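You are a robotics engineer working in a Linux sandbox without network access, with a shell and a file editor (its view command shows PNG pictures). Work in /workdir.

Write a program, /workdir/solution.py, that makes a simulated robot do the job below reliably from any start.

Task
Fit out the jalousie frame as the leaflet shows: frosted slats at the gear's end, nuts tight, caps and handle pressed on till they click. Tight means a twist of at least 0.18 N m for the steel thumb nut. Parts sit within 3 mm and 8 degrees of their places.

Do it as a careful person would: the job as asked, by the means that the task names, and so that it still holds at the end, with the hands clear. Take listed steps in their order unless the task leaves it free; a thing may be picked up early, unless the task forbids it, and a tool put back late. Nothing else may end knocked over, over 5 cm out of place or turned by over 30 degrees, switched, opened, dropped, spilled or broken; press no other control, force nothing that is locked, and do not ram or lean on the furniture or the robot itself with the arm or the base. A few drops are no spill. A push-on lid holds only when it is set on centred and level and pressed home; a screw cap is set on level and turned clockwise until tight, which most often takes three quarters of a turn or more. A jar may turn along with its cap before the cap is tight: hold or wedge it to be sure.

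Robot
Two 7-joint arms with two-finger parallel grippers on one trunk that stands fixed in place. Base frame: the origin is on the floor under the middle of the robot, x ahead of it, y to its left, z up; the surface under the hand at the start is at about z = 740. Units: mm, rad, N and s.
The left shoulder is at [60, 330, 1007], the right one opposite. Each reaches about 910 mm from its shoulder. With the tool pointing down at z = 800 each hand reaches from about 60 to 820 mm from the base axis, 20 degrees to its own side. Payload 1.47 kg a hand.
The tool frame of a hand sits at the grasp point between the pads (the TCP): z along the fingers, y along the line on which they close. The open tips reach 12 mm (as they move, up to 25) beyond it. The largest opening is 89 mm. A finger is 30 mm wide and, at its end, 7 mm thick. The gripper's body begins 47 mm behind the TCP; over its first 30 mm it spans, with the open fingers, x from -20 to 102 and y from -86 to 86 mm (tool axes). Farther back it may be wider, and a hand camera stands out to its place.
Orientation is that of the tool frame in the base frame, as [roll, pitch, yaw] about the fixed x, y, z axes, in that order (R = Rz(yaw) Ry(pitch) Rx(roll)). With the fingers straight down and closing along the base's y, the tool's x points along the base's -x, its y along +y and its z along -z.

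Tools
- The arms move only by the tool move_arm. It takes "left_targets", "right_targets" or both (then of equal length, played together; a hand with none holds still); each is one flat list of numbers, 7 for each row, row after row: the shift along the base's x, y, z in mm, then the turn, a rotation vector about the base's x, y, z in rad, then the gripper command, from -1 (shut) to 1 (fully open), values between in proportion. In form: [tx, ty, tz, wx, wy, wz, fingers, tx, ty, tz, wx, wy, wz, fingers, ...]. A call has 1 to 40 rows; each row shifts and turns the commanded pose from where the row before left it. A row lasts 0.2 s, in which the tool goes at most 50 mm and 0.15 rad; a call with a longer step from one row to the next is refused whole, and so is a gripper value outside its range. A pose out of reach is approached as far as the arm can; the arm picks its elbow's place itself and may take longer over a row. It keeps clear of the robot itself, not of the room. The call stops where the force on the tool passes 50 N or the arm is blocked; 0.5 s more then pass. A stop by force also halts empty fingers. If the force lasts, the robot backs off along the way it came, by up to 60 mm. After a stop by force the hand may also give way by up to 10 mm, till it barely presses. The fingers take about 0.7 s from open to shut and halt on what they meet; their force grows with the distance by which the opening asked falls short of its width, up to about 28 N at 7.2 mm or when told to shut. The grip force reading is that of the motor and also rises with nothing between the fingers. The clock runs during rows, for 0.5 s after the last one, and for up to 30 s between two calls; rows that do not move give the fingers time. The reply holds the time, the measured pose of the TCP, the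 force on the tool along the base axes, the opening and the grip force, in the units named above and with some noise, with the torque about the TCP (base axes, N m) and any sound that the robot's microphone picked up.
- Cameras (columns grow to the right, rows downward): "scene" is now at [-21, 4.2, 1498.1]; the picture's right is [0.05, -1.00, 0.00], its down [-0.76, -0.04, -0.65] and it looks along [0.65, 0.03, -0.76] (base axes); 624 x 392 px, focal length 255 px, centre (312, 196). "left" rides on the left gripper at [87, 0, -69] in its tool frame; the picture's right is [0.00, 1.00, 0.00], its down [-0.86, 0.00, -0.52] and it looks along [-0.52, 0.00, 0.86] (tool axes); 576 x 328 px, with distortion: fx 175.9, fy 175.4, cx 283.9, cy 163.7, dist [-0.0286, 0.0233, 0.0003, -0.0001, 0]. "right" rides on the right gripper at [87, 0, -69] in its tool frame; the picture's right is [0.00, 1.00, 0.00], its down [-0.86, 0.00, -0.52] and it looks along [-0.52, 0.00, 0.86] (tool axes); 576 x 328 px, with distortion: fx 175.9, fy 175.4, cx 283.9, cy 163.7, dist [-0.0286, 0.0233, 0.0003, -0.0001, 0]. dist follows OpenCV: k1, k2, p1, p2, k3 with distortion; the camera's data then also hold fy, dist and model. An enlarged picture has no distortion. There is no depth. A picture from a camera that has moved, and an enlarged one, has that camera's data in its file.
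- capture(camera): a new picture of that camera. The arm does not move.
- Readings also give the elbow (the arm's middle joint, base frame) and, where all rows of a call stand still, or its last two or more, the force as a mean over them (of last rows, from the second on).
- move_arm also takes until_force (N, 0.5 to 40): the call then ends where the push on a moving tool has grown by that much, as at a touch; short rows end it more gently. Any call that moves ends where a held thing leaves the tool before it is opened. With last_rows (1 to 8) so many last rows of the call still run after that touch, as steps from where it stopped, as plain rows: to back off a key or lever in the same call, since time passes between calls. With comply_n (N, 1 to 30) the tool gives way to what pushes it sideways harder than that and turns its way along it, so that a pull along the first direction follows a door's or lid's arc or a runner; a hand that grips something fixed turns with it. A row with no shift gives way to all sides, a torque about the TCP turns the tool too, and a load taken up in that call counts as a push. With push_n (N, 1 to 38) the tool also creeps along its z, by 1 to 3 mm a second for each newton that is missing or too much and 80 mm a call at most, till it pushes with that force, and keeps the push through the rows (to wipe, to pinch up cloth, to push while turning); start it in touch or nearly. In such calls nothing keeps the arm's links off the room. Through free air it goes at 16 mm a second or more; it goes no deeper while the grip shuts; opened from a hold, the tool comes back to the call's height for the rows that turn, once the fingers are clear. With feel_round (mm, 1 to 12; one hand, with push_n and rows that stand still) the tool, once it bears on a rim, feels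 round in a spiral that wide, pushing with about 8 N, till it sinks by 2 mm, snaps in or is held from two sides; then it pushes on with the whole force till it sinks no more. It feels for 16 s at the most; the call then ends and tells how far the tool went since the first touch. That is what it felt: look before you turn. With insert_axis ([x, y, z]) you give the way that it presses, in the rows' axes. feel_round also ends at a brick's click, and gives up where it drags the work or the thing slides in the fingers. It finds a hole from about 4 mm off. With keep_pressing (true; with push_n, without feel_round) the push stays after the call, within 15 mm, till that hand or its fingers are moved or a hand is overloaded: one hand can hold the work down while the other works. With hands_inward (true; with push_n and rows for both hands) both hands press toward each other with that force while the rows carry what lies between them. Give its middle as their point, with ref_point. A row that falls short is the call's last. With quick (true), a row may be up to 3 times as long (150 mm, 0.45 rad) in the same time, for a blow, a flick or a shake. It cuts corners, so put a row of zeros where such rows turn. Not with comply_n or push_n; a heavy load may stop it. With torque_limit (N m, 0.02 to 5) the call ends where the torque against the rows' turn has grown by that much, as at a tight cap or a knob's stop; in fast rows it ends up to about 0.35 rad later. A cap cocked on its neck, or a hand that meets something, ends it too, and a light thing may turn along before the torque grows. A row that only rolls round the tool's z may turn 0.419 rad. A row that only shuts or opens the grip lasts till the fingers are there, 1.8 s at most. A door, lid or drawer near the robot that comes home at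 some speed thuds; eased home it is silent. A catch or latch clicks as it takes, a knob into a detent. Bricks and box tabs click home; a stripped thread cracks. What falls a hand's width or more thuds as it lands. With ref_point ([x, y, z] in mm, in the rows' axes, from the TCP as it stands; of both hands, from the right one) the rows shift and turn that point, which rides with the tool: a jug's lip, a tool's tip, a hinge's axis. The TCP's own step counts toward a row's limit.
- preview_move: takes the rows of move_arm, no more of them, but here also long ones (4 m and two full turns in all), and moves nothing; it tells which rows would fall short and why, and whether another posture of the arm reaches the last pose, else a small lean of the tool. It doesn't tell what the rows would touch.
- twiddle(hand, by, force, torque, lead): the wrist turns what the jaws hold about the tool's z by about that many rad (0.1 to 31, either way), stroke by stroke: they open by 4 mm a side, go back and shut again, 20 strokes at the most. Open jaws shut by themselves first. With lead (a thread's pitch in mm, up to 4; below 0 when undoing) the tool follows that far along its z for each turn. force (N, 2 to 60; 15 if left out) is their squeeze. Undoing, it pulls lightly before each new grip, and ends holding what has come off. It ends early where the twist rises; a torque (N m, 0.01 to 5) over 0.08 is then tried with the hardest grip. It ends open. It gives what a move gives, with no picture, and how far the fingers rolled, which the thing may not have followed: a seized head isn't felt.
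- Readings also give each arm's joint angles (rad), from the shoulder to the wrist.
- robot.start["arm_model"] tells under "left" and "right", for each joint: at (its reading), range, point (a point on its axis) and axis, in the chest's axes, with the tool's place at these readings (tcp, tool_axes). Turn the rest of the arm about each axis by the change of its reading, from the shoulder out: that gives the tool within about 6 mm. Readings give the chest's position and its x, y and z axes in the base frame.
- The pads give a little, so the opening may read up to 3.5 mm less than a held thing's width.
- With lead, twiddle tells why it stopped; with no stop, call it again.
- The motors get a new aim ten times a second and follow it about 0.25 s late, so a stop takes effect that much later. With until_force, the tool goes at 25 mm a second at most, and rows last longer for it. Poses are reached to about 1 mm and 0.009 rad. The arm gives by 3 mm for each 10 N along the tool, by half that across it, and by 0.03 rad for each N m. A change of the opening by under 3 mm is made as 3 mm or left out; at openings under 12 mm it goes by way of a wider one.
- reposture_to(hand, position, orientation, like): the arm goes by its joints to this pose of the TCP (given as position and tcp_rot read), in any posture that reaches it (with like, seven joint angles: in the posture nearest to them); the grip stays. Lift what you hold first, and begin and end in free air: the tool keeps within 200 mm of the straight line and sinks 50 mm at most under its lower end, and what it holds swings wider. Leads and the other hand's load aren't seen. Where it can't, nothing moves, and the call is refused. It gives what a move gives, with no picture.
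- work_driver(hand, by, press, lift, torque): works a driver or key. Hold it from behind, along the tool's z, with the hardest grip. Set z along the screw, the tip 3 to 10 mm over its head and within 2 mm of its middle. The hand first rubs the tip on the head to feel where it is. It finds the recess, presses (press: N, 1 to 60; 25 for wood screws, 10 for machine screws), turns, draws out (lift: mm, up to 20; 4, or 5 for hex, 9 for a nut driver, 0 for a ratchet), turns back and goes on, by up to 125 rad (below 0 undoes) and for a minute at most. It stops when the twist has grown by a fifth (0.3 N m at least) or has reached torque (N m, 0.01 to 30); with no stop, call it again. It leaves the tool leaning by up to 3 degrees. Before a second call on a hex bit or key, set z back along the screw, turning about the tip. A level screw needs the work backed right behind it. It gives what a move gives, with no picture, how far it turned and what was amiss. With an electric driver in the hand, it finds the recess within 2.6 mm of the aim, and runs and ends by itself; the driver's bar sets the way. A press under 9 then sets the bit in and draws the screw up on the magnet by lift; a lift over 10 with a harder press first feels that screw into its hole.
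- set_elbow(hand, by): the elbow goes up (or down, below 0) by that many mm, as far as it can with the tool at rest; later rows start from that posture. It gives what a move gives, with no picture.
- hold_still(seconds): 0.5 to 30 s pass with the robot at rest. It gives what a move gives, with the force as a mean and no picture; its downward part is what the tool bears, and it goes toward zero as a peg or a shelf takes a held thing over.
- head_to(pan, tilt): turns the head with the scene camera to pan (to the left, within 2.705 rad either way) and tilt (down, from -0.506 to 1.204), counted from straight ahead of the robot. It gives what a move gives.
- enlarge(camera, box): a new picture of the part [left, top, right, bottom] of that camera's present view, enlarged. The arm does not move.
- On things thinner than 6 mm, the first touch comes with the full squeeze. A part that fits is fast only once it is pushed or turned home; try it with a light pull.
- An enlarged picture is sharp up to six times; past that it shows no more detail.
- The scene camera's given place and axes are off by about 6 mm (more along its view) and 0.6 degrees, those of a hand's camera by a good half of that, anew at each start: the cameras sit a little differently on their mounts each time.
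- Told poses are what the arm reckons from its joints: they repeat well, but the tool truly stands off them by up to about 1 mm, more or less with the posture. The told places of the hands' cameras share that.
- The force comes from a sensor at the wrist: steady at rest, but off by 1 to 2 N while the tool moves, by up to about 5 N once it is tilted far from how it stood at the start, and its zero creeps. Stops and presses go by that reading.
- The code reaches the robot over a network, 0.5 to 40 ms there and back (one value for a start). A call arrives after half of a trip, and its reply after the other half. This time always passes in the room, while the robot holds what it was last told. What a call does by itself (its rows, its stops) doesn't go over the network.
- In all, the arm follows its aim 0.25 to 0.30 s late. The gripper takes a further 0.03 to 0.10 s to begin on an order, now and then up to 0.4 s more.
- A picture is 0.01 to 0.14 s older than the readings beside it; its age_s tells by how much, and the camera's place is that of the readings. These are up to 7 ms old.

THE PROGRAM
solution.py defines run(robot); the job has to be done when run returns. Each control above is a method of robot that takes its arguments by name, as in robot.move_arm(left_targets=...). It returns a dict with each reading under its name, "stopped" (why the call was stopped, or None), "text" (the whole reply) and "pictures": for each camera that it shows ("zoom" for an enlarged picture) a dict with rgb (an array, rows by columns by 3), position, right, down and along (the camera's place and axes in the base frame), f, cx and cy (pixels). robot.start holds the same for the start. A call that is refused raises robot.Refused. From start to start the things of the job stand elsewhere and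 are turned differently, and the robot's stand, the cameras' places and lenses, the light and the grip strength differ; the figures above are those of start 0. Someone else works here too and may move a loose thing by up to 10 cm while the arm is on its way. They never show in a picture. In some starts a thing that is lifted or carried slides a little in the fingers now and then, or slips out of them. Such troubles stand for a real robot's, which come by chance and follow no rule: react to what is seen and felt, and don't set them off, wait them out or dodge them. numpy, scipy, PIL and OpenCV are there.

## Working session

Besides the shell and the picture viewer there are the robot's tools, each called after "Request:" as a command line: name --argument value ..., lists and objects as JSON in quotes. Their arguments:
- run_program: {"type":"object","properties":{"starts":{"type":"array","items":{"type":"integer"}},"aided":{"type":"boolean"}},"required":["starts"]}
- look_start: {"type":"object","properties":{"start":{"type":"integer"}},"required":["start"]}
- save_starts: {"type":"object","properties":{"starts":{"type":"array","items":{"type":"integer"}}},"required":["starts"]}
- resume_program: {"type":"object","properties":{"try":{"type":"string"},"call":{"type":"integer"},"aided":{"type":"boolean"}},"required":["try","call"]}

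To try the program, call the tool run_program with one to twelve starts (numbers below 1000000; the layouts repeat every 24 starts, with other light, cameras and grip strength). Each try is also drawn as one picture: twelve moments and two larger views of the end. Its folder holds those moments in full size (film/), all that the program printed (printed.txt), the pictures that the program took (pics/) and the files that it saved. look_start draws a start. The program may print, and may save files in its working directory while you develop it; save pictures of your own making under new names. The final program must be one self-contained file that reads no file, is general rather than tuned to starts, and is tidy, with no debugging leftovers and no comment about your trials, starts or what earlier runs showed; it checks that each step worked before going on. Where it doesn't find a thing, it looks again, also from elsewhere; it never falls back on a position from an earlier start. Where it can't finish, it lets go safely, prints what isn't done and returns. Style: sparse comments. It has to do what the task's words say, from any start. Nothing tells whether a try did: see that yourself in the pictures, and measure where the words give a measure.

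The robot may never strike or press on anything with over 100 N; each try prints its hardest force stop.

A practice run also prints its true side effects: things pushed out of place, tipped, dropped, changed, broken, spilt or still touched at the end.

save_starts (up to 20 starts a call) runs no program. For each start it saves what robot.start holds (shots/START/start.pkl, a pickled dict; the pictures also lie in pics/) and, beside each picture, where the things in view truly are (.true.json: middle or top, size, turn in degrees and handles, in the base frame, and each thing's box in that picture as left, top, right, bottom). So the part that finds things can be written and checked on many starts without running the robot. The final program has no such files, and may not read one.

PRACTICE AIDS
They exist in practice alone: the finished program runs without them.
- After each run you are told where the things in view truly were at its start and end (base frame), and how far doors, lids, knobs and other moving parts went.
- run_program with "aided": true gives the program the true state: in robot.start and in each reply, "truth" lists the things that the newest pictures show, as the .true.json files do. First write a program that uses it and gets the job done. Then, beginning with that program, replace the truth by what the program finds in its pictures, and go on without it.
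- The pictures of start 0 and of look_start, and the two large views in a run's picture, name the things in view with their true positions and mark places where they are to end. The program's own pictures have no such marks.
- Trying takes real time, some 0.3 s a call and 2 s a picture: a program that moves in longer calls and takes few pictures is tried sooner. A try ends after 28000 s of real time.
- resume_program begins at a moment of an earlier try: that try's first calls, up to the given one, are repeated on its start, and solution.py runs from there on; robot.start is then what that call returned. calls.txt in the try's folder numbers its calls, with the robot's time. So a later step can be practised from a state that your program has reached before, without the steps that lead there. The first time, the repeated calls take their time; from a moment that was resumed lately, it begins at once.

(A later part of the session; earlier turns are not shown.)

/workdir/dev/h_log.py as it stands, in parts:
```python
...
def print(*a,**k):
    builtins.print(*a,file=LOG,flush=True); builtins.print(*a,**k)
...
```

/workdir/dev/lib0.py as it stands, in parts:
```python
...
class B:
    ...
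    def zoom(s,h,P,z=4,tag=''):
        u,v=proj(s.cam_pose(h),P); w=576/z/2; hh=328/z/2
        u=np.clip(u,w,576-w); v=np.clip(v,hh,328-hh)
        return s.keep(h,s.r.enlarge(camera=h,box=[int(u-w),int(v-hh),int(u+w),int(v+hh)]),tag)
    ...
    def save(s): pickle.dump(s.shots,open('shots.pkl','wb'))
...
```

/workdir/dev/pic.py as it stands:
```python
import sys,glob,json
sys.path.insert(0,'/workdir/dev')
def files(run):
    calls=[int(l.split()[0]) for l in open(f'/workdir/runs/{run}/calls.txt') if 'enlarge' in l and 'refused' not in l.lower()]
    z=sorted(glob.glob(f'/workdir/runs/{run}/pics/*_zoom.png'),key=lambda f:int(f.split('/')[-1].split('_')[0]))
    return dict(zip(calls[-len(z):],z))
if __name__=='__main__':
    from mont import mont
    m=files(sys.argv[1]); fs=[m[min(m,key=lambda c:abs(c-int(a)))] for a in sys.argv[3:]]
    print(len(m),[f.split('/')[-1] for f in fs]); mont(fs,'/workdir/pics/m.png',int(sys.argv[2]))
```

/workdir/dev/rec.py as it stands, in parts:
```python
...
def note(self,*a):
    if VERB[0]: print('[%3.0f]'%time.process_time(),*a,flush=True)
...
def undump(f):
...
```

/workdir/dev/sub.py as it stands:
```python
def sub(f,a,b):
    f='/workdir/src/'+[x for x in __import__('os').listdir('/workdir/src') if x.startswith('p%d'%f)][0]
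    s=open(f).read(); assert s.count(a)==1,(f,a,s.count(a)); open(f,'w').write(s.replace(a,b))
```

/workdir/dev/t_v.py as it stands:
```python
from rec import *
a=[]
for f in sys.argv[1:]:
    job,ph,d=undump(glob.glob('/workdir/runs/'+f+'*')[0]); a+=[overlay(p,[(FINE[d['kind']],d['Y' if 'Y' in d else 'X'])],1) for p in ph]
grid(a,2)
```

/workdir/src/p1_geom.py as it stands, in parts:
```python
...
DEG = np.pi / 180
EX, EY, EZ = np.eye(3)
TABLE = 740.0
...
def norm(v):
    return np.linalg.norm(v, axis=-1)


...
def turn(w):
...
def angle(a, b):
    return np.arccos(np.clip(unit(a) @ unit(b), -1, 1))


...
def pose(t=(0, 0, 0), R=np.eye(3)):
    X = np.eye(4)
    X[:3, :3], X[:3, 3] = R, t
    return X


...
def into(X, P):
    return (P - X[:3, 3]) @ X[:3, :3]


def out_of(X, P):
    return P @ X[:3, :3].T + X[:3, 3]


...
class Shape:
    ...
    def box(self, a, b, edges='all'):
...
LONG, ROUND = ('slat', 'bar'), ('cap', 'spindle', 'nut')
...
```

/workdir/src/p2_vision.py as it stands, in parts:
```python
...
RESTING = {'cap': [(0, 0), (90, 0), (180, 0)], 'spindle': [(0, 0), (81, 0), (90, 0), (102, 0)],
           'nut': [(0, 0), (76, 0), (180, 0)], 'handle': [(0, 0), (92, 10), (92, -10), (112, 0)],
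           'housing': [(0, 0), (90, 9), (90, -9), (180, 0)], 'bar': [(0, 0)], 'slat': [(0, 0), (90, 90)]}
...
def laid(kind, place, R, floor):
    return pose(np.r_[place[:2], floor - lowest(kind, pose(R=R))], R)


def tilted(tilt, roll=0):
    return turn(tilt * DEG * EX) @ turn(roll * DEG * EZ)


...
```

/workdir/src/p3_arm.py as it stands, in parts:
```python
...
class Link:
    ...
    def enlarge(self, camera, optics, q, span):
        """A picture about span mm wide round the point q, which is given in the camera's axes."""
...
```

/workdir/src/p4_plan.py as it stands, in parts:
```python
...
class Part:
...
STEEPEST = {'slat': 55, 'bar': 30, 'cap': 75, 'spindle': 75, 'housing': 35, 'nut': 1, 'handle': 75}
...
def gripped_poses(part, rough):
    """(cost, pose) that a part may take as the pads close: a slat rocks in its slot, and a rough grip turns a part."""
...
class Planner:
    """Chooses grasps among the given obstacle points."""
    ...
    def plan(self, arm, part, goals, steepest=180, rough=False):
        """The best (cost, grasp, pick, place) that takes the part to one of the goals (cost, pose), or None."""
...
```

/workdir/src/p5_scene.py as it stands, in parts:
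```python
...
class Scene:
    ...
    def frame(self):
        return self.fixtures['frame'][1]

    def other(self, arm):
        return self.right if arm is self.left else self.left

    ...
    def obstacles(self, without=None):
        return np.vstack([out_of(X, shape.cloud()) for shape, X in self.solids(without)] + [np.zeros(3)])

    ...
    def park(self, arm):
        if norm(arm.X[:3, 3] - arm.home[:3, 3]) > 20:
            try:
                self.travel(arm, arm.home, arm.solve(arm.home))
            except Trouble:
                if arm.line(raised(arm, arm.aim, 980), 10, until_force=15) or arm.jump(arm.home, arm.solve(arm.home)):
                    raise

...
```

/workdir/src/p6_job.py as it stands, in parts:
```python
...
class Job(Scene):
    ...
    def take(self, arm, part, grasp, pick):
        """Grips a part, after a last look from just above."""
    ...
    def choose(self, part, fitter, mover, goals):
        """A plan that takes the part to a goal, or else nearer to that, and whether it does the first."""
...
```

```bash
cd /workdir/dev; OMP_NUM_THREADS=1 python3 t_v.py 026_start9/d0507 026_start9/d0511; ls -la --time-style=full-iso ../runs/026_start9/log.txt ../runs/026_start10/log.txt ../runs/026_start9/d00* | head -5; tail -1 ../runs/026_start9/log.txt;  grep cpu ../runs/026_start9/log.txt | tail -1 | cut -c1-40; grep cpu ../runs/026_start10/log.txt | tail -1 | cut -c1-40
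```

```text
-rw-r--r-- 1 agent agent  20344 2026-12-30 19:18:05.862849370 +0000 ../runs/026_start10/log.txt
-rw-r--r-- 1 agent agent 413206 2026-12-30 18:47:44.349074761 +0000 ../runs/026_start9/d0058_examine_handle.pkl
-rw-r--r-- 1 agent agent 511576 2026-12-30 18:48:03.616890784 +0000 ../runs/026_start9/d0066_examine_slat.pkl
-rw-r--r-- 1 agent agent 276521 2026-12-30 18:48:20.177561755 +0000 ../runs/026_start9/d0071_hover_slat.pkl
-rw-r--r-- 1 agent agent 459957 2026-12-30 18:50:02.750997422 +0000 ../runs/026_start9/d0093_hunt_slat.pkl
The jalousie is fitted out.
[1982.1 1054 cpu 431] check 0.65 [ 0.12 
[1635.5 834 cpu 290] check 0.69 [ 0.09 -
```

View /workdir/pics/m.png

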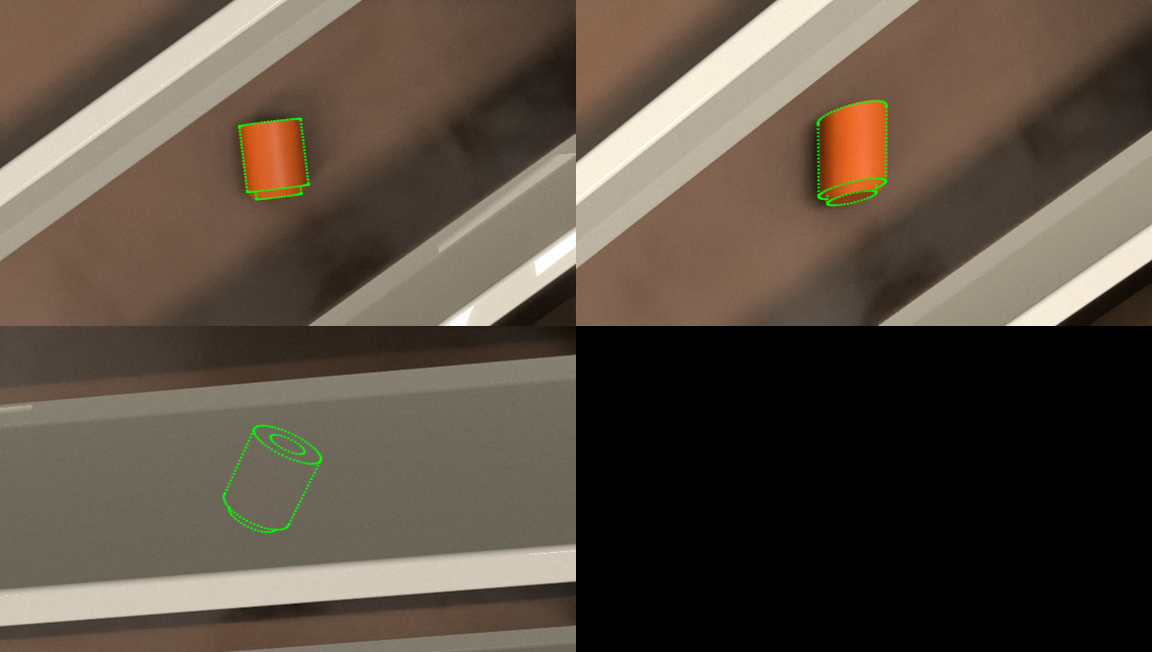

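```bash
cd /workdir; cat > solution.py <<'EOF'
import numpy as np
def run(robot):
    s=robot.start
    print(s['text'][:900])
    p=robot.capture(camera='scene')['pictures']['scene']
    d=np.array([605,-61,830.])-p['position']; q=np.array([d@p['right'],d@p['down'],d@p['along']])
    u,v=p['cx']+p['f']*q[0]/q[2],p['cy']+p['f']*q[1]/q[2]
    robot.enlarge(camera='scene',box=[int(u-52),int(v-33),int(u+52),int(v+33)])
    r=robot.move_arm(right_targets=[0,0,0,0,0,0,1]*2)
    from scipy.spatial.transform import Rotation as R
    # right camera looks along the gap
    eye=np.array([600,-300,900.]); tgt=np.array([600,-61,815.])
    for lean in (45,):
        Q=R.from_euler('z',90,degrees=True).as_matrix()@R.from_euler('y',-70,degrees=True).as_matrix()@np.diag([1.,-1,-1])
        try:
            robot.reposture_to(hand='right',position=[600,-260,900],orientation=R.from_matrix(Q).as_euler('xyz').tolist())
        except robot.Refused as e: print(e)
    p=robot.capture(camera='right')['pictures']['right']
    d=tgt-p['position']; q=np.array([d@p['right'],d@p['down'],d@p['along']])
    u,v=p['cx']+p['f']*q[0]/q[2],p['cy']+p['f']*q[1]/q[2]
    u,v=np.clip(u,100,476),np.clip(v,57,270)
    robot.enlarge(camera='right',box=[int(u-100),int(v-57),int(u+100),int(v+57)])
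EOF
```

```text
(no output)
```

Request:
resume_program --try "026_start9" --call 514

```text
start 9: the program ran to its end; ended at 882 s after 6 calls; force stops 0; side effects: vent slat is still touched; picture: runs/027_start9/film.png
truly, at the start (base frame, mm): frosted glass slat middle [609.0, 312.0, 789.0], turned -111.0 degrees; frosted glass slat middle [702.0, 276.0, 789.0], turned -111.0 degrees; green glass slat middle [562.0, 330.0, 789.0], turned -111.0 degrees; green glass slat middle [656.0, 294.0, 789.0], turned -111.0 degrees; link bar middle [685.0, -317.0, 760.0], turned -90.0 degrees; link bar middle [685.0, -369.0, 760.0], turned -90.0 degrees; worm spindle middle [880.0, -330.0, 768.0], turned 12.0 degrees; gear housing middle [750.0, -420.0, 762.0], turned -90.0 degrees; keeper cap middle [607.0, -420.0, 758.0], turned -90.0 degrees; keeper cap middle [466.0, -371.0, 749.0], turned 95.0 degrees; keeper cap middle [607.0, -470.0, 758.0], turned -90.0 degrees; keeper cap middle [556.0, -568.0, 749.0], turned 37.0 degrees; steel thumb nut middle [650.0, -420.0, 765.0], turned -90.0 degrees; steel thumb nut middle [678.0, -524.0, 751.0], turned -39.0 degrees; tee handle middle [682.0, -596.0, 750.0], turned -41.0 degrees
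truly, at the end (base frame, mm): frosted glass slat middle [625.0, -26.0, 792.0], turned 90.0 degrees; frosted glass slat middle [565.0, -26.0, 791.0], turned -90.0 degrees; green glass slat middle [745.0, -25.0, 791.0], turned -90.0 degrees; green glass slat middle [685.0, -25.0, 792.0], turned -90.0 degrees; link bar middle [656.0, -170.0, 784.0], turned -90.0 degrees; link bar middle [655.0, 120.0, 784.0], turned 90.0 degrees; worm spindle middle [880.0, -330.0, 768.0], turned 12.0 degrees; gear housing middle [750.0, -420.0, 762.0], turned -90.0 degrees; keeper cap middle [604.0, -61.0, 747.0], turned 58.0 degrees; keeper cap middle [745.0, -170.0, 798.0], turned 171.0 degrees; keeper cap middle [607.0, -470.0, 758.0], turned -90.0 degrees; keeper cap middle [565.0, -170.0, 798.0], turned -173.0 degrees; steel thumb nut middle [650.0, -420.0, 765.0], turned -90.0 degrees; steel thumb nut middle [678.0, -524.0, 751.0], turned -39.0 degrees; tee handle middle [682.0, -596.0, 750.0], turned -41.0 degrees; fittings board middle [685.0, -395.0, 751.0], turned -90.0 degrees
t: 877.8
left_position: [599.6, -60.8, 779.7]
left_tcp_rot: [-3.14, -0.089, -0.082]
left_ft_force: [0.0, -0.2, 0.3]
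left_ft_torque: [0.03, -0.01, -0.01]
left_gripper_width: 32.3
left_grasp_force: 0.0
left_joint angles: [0.653, 0.834, -0.019, 1.386, -0.045, 0.848, 0.588]
left_elbow: [261.1, 176.7, 1165.0]
right_position: [299.8, -559.9, 1079.6]
right_tcp_rot: [3.141, -0.003, -0.7]
right_ft_force: [0.2, 0.1, -0.5]
right_ft_torque: [0.0, 0.04, 0.0]
right_gripper_width: 88.8
right_grasp_force: 0.1
right_joint angles: [-0.745, -0.497, -0.014, 2.185, -0.007, 1.45, -0.058]
right_elbow: [-9.2, -267.1, 1288.9]
left joints allow a turn about the tool's z of: [4.014, -2.793]
chest position: [0.1, -0.1, 1007.1]
chest axes: [[1.0, 0.0, 0.0], [0.0, 1.0, 0.0], [0.0, 0.0, 1.0]]
head pan, tilt: [-0.084, 0.81]
stopped in row 15 (left hand): the force on the tool changed by as much as was asked; the comman
```

```bash
cd /workdir; ls runs/027_start9/pics; python3 - <<'EOF'
from PIL import Image
import glob
f=sorted(glob.glob('/workdir/runs/027_start9/pics/*zoom.png'))[-2:]
ims=[Image.open(x).convert('RGB') for x in f]
M=Image.new('RGB',(sum(i.width for i in ims),max(i.height for i in ims)))
x=0
for i in ims: M.paste(i,(x,0)); x+=i.width
M.save('/workdir/pics/m.png')
EOF
```

```text
558_scene.json
558_scene.png
559_zoom.json
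559_zoom.png
562_right.json
562_right.png
563_zoom.json
563_zoom.png
```

View /workdir/pics/m.png

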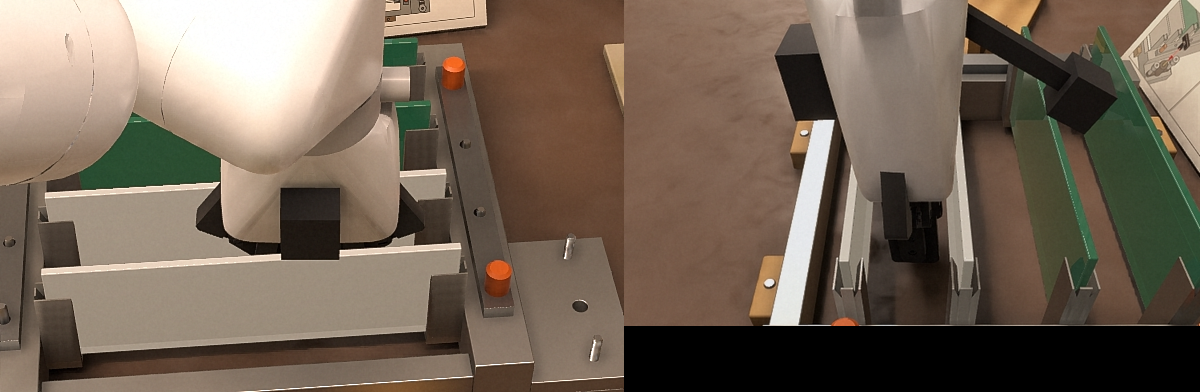

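```bash
cd /workdir; cat > /tmp/e7.py <<'EOF'
from sub import sub
sub(1,"    s.box([-20, -52, -80], [21, 52, -47], 'none')\n","    s.box([-21, -52, -80], [28, 52, -47], 'none')\n")
sub(4,'''def gripped_poses(part, rough):
    """(cost, pose) that a part may take as the pads close: a slat rocks in its slot, and a rough grip turns a part."""
''','''def gripped_poses(part, skews):
    """(cost, pose) that a part may take as the pads close: a slat rocks in its slot, and a skew grip turns a part."""
''')
sub(4,"""    yaws = (0,) + (-24, -12, 12, 24) * (rough and part.kind not in LONG)
    return [(abs(a) / 4, pose(part.place, turn(a * DEG * EZ) @ part.X[:3, :3])) for a in yaws]
""","""    return [(abs(a) / 4, pose(part.place, turn(a * DEG * EZ) @ part.X[:3, :3])) for a in skews]
""")
sub(4,"steepest=180, rough=False):","steepest=180, skews=(0,)):")
sub(4,"in gripped_poses(part, rough) for","in gripped_poses(part, skews) for")
sub(6,"""        for rests in filter(None, self.rests(planner, part, mover, fitter, goals)):
            found = planner.plan(mover, part, rests) or planner.plan(mover, part, rests, rough=True)
            if found:
                return found, False
""","""        # One of the skews lines a lying part up with the frame.
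        heading = np.arctan2(*(part.X[:3, 2] @ self.frame[:3, :3])[1::-1]) / DEG
        choices = [(0,)] + [np.arange(-30, 46, 15) - heading % 15] * (part.kind not in LONG)
        for rests in filter(None, self.rests(planner, part, mover, fitter, goals)):
            for skews in choices:
                found = planner.plan(mover, part, rests, skews=skews)
                if found:
                    return found, False
""")
sub(6,"""        if not stopped or norm(arm.X[:3, 3] - T[:3, 3]) < 2.5:
""","""        self.note('descent', stopped, arm.X[:3, 3] - T[:3, 3]) if stopped else None
        if not stopped or norm(arm.X[:3, 3] - T[:3, 3]) < 2.5:
""")
EOF
PYTHONPATH=dev python3 /tmp/e7.py; cd dev; cat > t_gap1.py <<'EOF'
from rec import *
job,ph,d=undump(glob.glob('/workdir/runs/026_start9/d0507*')[0])
job.parts=[p for p in job.parts if p.fitted]
F=job.frame; kind=sys.argv[1]; rng=np.random.default_rng(int(sys.argv[2]))
cases=[(d['X'])]*(kind=='cap')+[laid(kind,out_of(F,np.array([rng.choice([-60,0,60])+rng.uniform(-15,15),rng.uniform(-85,85),0.])),turn(rng.uniform(0,6.28)*EZ)@tilted(*RESTING[kind][rng.choice([0,1,1,1,2])]),TABLE) for _ in range(7)]
for X in cases:
    part=Part(kind,X); job.parts.append(part); t=time.time(); arm=job.left
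    f,final=job.choose(part,arm,arm,None)
    print(into(F,part.place).round(),'t%.0f h%.0f'%(part.tilt/DEG,np.arctan2(X[1,2],X[0,2])/DEG),f and 'cost %.1f w%d lean %.0f yaw %.0f'%(f[0],f[1].width,angle(f[2].T[:3,2],-EZ)/DEG,np.arctan2(f[2].T[1,0],f[2].T[0,0])/DEG),'%.0fs'%(time.time()-t),flush=True)
    job.parts.remove(part)
EOF
export OMP_NUM_THREADS=1; (timeout 550 python3 t_gap1.py cap 1 > /tmp/a.txt 2>&1 & timeout 550 python3 t_gap1.py cap 2 >/tmp/b.txt 2>&1; wait); cat /tmp/a.txt /tmp/b.txt
```

```text
[-50. -36.   8.] t90 h151 cost 12.9 w15 lean 0 yaw -0 5s
[ 14. -60.   8.] t90 h-109 None 3s
[-62.  56.   8.] t90 h57 cost 14.6 w18 lean 0 yaw -0 6s
[-14.  43.   8.] t90 h104 cost 11.8 w18 lean 0 yaw -0 7s
[ 69. -33.   8.] t90 h73 None 1s
[ 57. -50.   9.] t0 h0 None 10s
[-67.  -3.   8.] t90 h-97 cost 11.0 w18 lean 0 yaw 180 8s
[67.  7.  9.] t180 h10 None 4s
[-50. -36.   8.] t90 h151 cost 12.9 w15 lean 0 yaw -0 5s
[54. 53.  8.] t90 h-57 None 6s
[  7. -53.   8.] t90 h-70 None 4s
[ 5. 11.  8.] t90 h-36 cost 15.5 w15 lean 0 yaw -0 4s
[ 65. -13.   8.] t90 h138 None 3s
[ 65. -18.   9.] t180 h-23 None 4s
[-60.  67.   8.] t90 h-171 cost 6.0 w15 lean 0 yaw -0 3s
[73. -5.  8.] t90 h160 None 3s
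```

```bash
cd /workdir; cat > /tmp/e8.py <<'EOF'
from sub import sub
sub(6,'''        """A plan that takes the part to a goal, or else nearer to that, and whether it does the first."""
        planner = Planner(self.obstacles(part))
        found = goals and mover is fitter and planner.plan(fitter, part, goals, STEEPEST[part.kind])
        if found:
            return found, True
''','''        """An arm, its plan that takes the part to a goal or else nearer to that, and whether it does the first."""
        planner = Planner(self.obstacles(part))
        found = goals and mover is fitter and planner.plan(fitter, part, goals, STEEPEST[part.kind])
        if found:
            return fitter, found, True
''')
sub(6,"""        for rests in filter(None, self.rests(planner, part, mover, fitter, goals)):
            for skews in choices:
                found = planner.plan(mover, part, rests, skews=skews)
                if found:
                    return found, False
        return None, False
""","""        for arm in (mover, self.other(mover)):
            for rests in filter(None, self.rests(planner, part, arm, fitter, goals)):
                for skews in choices:
                    found = planner.plan(arm, part, rests, skews=skews)
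                    if found:
                        return arm, found, False
        return mover, None, False
""")
sub(6,"        found, final = self.choose(part, arm, mover, goals)\n","        mover, found, final = self.choose(part, arm, mover, goals)\n")
sub(6,"""        self.take(mover, part, grasp, pick)
        if not final:""","""        if not offered:
            self.park(self.other(mover))
        self.take(mover, part, grasp, pick)
        if not final:""")
EOF
PYTHONPATH=dev python3 /tmp/e8.py; cd dev; sed -i 's/f,final=job.choose/arm,f,final=job.choose/; s/print(into/print(arm.side,into/' t_gap1.py; export OMP_NUM_THREADS=1; (timeout 550 python3 t_gap1.py cap 1 > /tmp/a.txt 2>&1 & timeout 550 python3 t_gap1.py cap 2 >/tmp/b.txt 2>&1; wait); cat /tmp/a.txt /tmp/b.txt
```

```text
left [-50. -36.   8.] t90 h151 cost 12.9 w15 lean 0 yaw -0 5s
right [ 14. -60.   8.] t90 h-109 cost 14.6 w18 lean 0 yaw 180 10s
left [-62.  56.   8.] t90 h57 cost 14.6 w18 lean 0 yaw -0 6s
left [-14.  43.   8.] t90 h104 cost 11.8 w18 lean 0 yaw -0 7s
right [ 69. -33.   8.] t90 h73 cost 13.6 w18 lean 0 yaw -0 6s
left [ 57. -50.   9.] t0 h0 None 36s
left [-67.  -3.   8.] t90 h-97 cost 11.0 w18 lean 0 yaw 180 7s
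left [67.  7.  9.] t180 h10 None 9s
left [-50. -36.   8.] t90 h151 cost 12.9 w15 lean 0 yaw -0 5s
left [54. 53.  8.] t90 h-57 None 7s
right [  7. -53.   8.] t90 h-70 cost 13.8 w18 lean 0 yaw -0 12s
left [ 5. 11.  8.] t90 h-36 cost 15.5 w15 lean 0 yaw -0 4s
right [ 65. -13.   8.] t90 h138 cost 14.7 w15 lean 5 yaw -0 5s
left [ 65. -18.   9.] t180 h-23 None 11s
left [-60.  67.   8.] t90 h-171 cost 6.0 w15 lean 0 yaw -0 3s
right [73. -5.  8.] t90 h160 cost 11.1 w15 lean 5 yaw -0 4s
```

```bash
cd /workdir && ls && cat build.sh && wc -l src/*.py && ls dev && cat dev/h_log.py dev/h_drop.py
```

```text
__pycache__
build.sh
dev
old
pics
runs
shots
solution.py
src
start0
#!/bin/bash
cd /workdir; cat src/p[1-9]*.py "$@" > solution.py; python3 -m py_compile solution.py && wc -l solution.py
  351 src/p1_geom.py
  435 src/p2_vision.py
  207 src/p3_arm.py
  238 src/p4_plan.py
  319 src/p5_scene.py
  438 src/p6_job.py
 1988 total
bench.py
cal.py
cal0.pkl
cal1.pkl
cal10.pkl
cal11.pkl
cal2.pkl
cal3.pkl
cal4.pkl
cal5.pkl
cal6.pkl
cal7.pkl
cal8.pkl
cal9.pkl
dimfit.py
ds.py
fit_big.py
fit_frame.py
fit_parts.py
frame_par.pkl
h_base.py
h_collect.py
h_drop.py
h_log.py
h_mech.py
h_mech2.py
h_rec.py
h_refuse.py
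h_survey.py
kin.py
lg.sh
lib0.py
mont.py
pic.py
rec.py
src_022
src_024
sub.py
t_bar.py
t_cal.py
t_close.py
t_col.py
t_cover.py
t_dims.py
t_ex.py
t_f2.py
t_fall.py
t_far.py
t_far2.py
t_farh.py
t_flip.py
t_fr.py
t_frame0.py
t_gap.py
t_gap1.py
t_h.py
t_h2.py
t_ik.py
t_inv.py
t_leaf.py
t_list.py
t_marks.py
t_plan.py
t_s8.py
t_scan.py
t_seed.py
t_show.py
t_slat.py
t_sp.py
t_spot.py
t_sv.py
t_table.py
t_v.py
t_v2.py
t_view.py
t_where.py
t_worst.py
tri.py
truth0.json
truth1.json
truth10.json
truth11.json
truth12.json
truth13.json
truth14.json
truth15.json
truth16.json
truth17.json
truth18.json
truth19.json
truth2.json
truth3.json
truth4.json
truth5.json
truth6.json
truth7.json
truth8.json
truth9.json
vis.py


import time, builtins
np.set_printoptions(precision=2,suppress=True,linewidth=200)
LOG=open('log.txt','w')
def print(*a,**k):
    builtins.print(*a,file=LOG,flush=True); builtins.print(*a,**k)
def note(self,*a): builtins.print('[%6.1f %3d cpu %3.0f]'%(self.readings['t'],NCALL[0],time.process_time()),*a,file=LOG,flush=True)
Link.note=note
Scene.note=lambda self,*a: self.link.note(*a)
_call=Link.call
NCALL=[0]
def call(self,name,**a):
    try: r=_call(self,name,**a)
    except Trouble as e:
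        self.note('    < REFUSED',e); raise
    NCALL[0]+=1
    if (r['stopped'] and 'as much as was asked' not in r['stopped']) or 'out of reach' in r['text'] or 'heard' in r['text']:
        self.note('    <',name,{k:v for k,v in a.items() if 'targets' not in k and k not in('like','position','orientation','insert_axis')},'|',' / '.join(l for l in r['text'].splitlines() if not l.startswith(('left_','right_','chest','head pan','left joints','right joints','t:')))[:500])
    return r
Link.call=call
import pickle
def _ph(p): return dict(png=cv2.imencode('.png',p.rgb)[1],f=p.f,centre=p.centre,told=p.told,error=p.lens.error.copy(),grey=p.lens.grey,blockers=[(s.boxes,s.rods,X) for s,X in p.blockers])
def dump(self,tag,photos,**k):
    pickle.dump(dict(k,photos=[_ph(p) for p in photos],fix={n:v[1] for n,v in self.fixtures.items()},parts=[(p.kind,p.X,p.score,p.frosted,p.fitted) for p in self.parts],frames=[a.frame for a in self.arms]),open('d%04d_%s_%s.pkl'%(NCALL[0],tag,k.get('kind')),'wb'))
Scene.dump=dump


# dev only: lets things fall in mid-carry to exercise the recovery
_jump=Arm.jump
RNG=[None]; JOB=[None]
def let_fall(self):
    self.link.note('FORCED DROP',self.part.kind,(self.X@self.hold)[:3,3])
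    w,g=self.width,self.gripped; self.gripped=0; self.open_to(w+14); self.open_to(0); self.gripped=g; self.check_grip()
def jump(self,X,q,halvings=2):
    if RNG[0] is None: RNG[0]=np.random.default_rng(int(abs(self.link.robot.start['pictures']['scene']['position'][0])*1000))
    p=self.part
    if p and halvings==2 and self.gripped and AT.get(p.kind) and self.grasp.width!=75:
        side,x,y,z,tilt=AT[p.kind][0]
        if side==self.side[0]:
            AT[p.kind].pop(0)
            T=moved(self.X,0); T[:3,:3]=turn(tilt*DEG*self.X[:3,0])@T[:3,:3]; T[:3,3]=out_of(JOB[0].frame,np.array([x,y,z])+RNG[0].uniform(-8,8,3))
            qq=self.solve(T)
            if qq is not None:
                U=moved(T,EZ*max(0,900-T[2,3])); _jump(self,U,self.solve(U,qq),1); self.line(T,10); let_fall(self)
    if p and halvings==2 and self.gripped and DROPS.get(p.kind,0)>0 and np.abs(q-self.joints).max()>0.15 and RNG[0].random()<CHANCE:
        DROPS[p.kind]-=1; f=RNG[0].uniform(0.15,0.95); h=self.joints+f*(q-self.joints)
        _jump(self,self.forward(h)[0],h,1); let_fall(self)
    return _jump(self,X,q,halvings)
Arm.jump=jump
class Abort(Exception): pass
_adv=Job.advance
def advance(self,arm,part,goals):
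    self.count+=1
    if self.count>ROUNDS: raise Abort()
    return _adv(self,arm,part,goals)
Job.advance=advance
_fit=Job.fit
def fit(self,arm,kind,x,y):
    self.count=0; JOB[0]=self
    if kind in SKIP: return
    try: _fit(self,arm,kind,x,y)
    except (Trouble,Abort) as e:
        print('STEP FAILED',kind,e); self.recover()
        for p in self.parts:
            if not p.fitted and p.kind==kind and (p.misses>=2 or p.lost): p.fitted=True
        if self.lacks(kind): COUNTS[kind]-=1
Job.fit=fit
ROUNDS=7; AT={}; DROPS={}; CHANCE=0.6; SKIP=()
```

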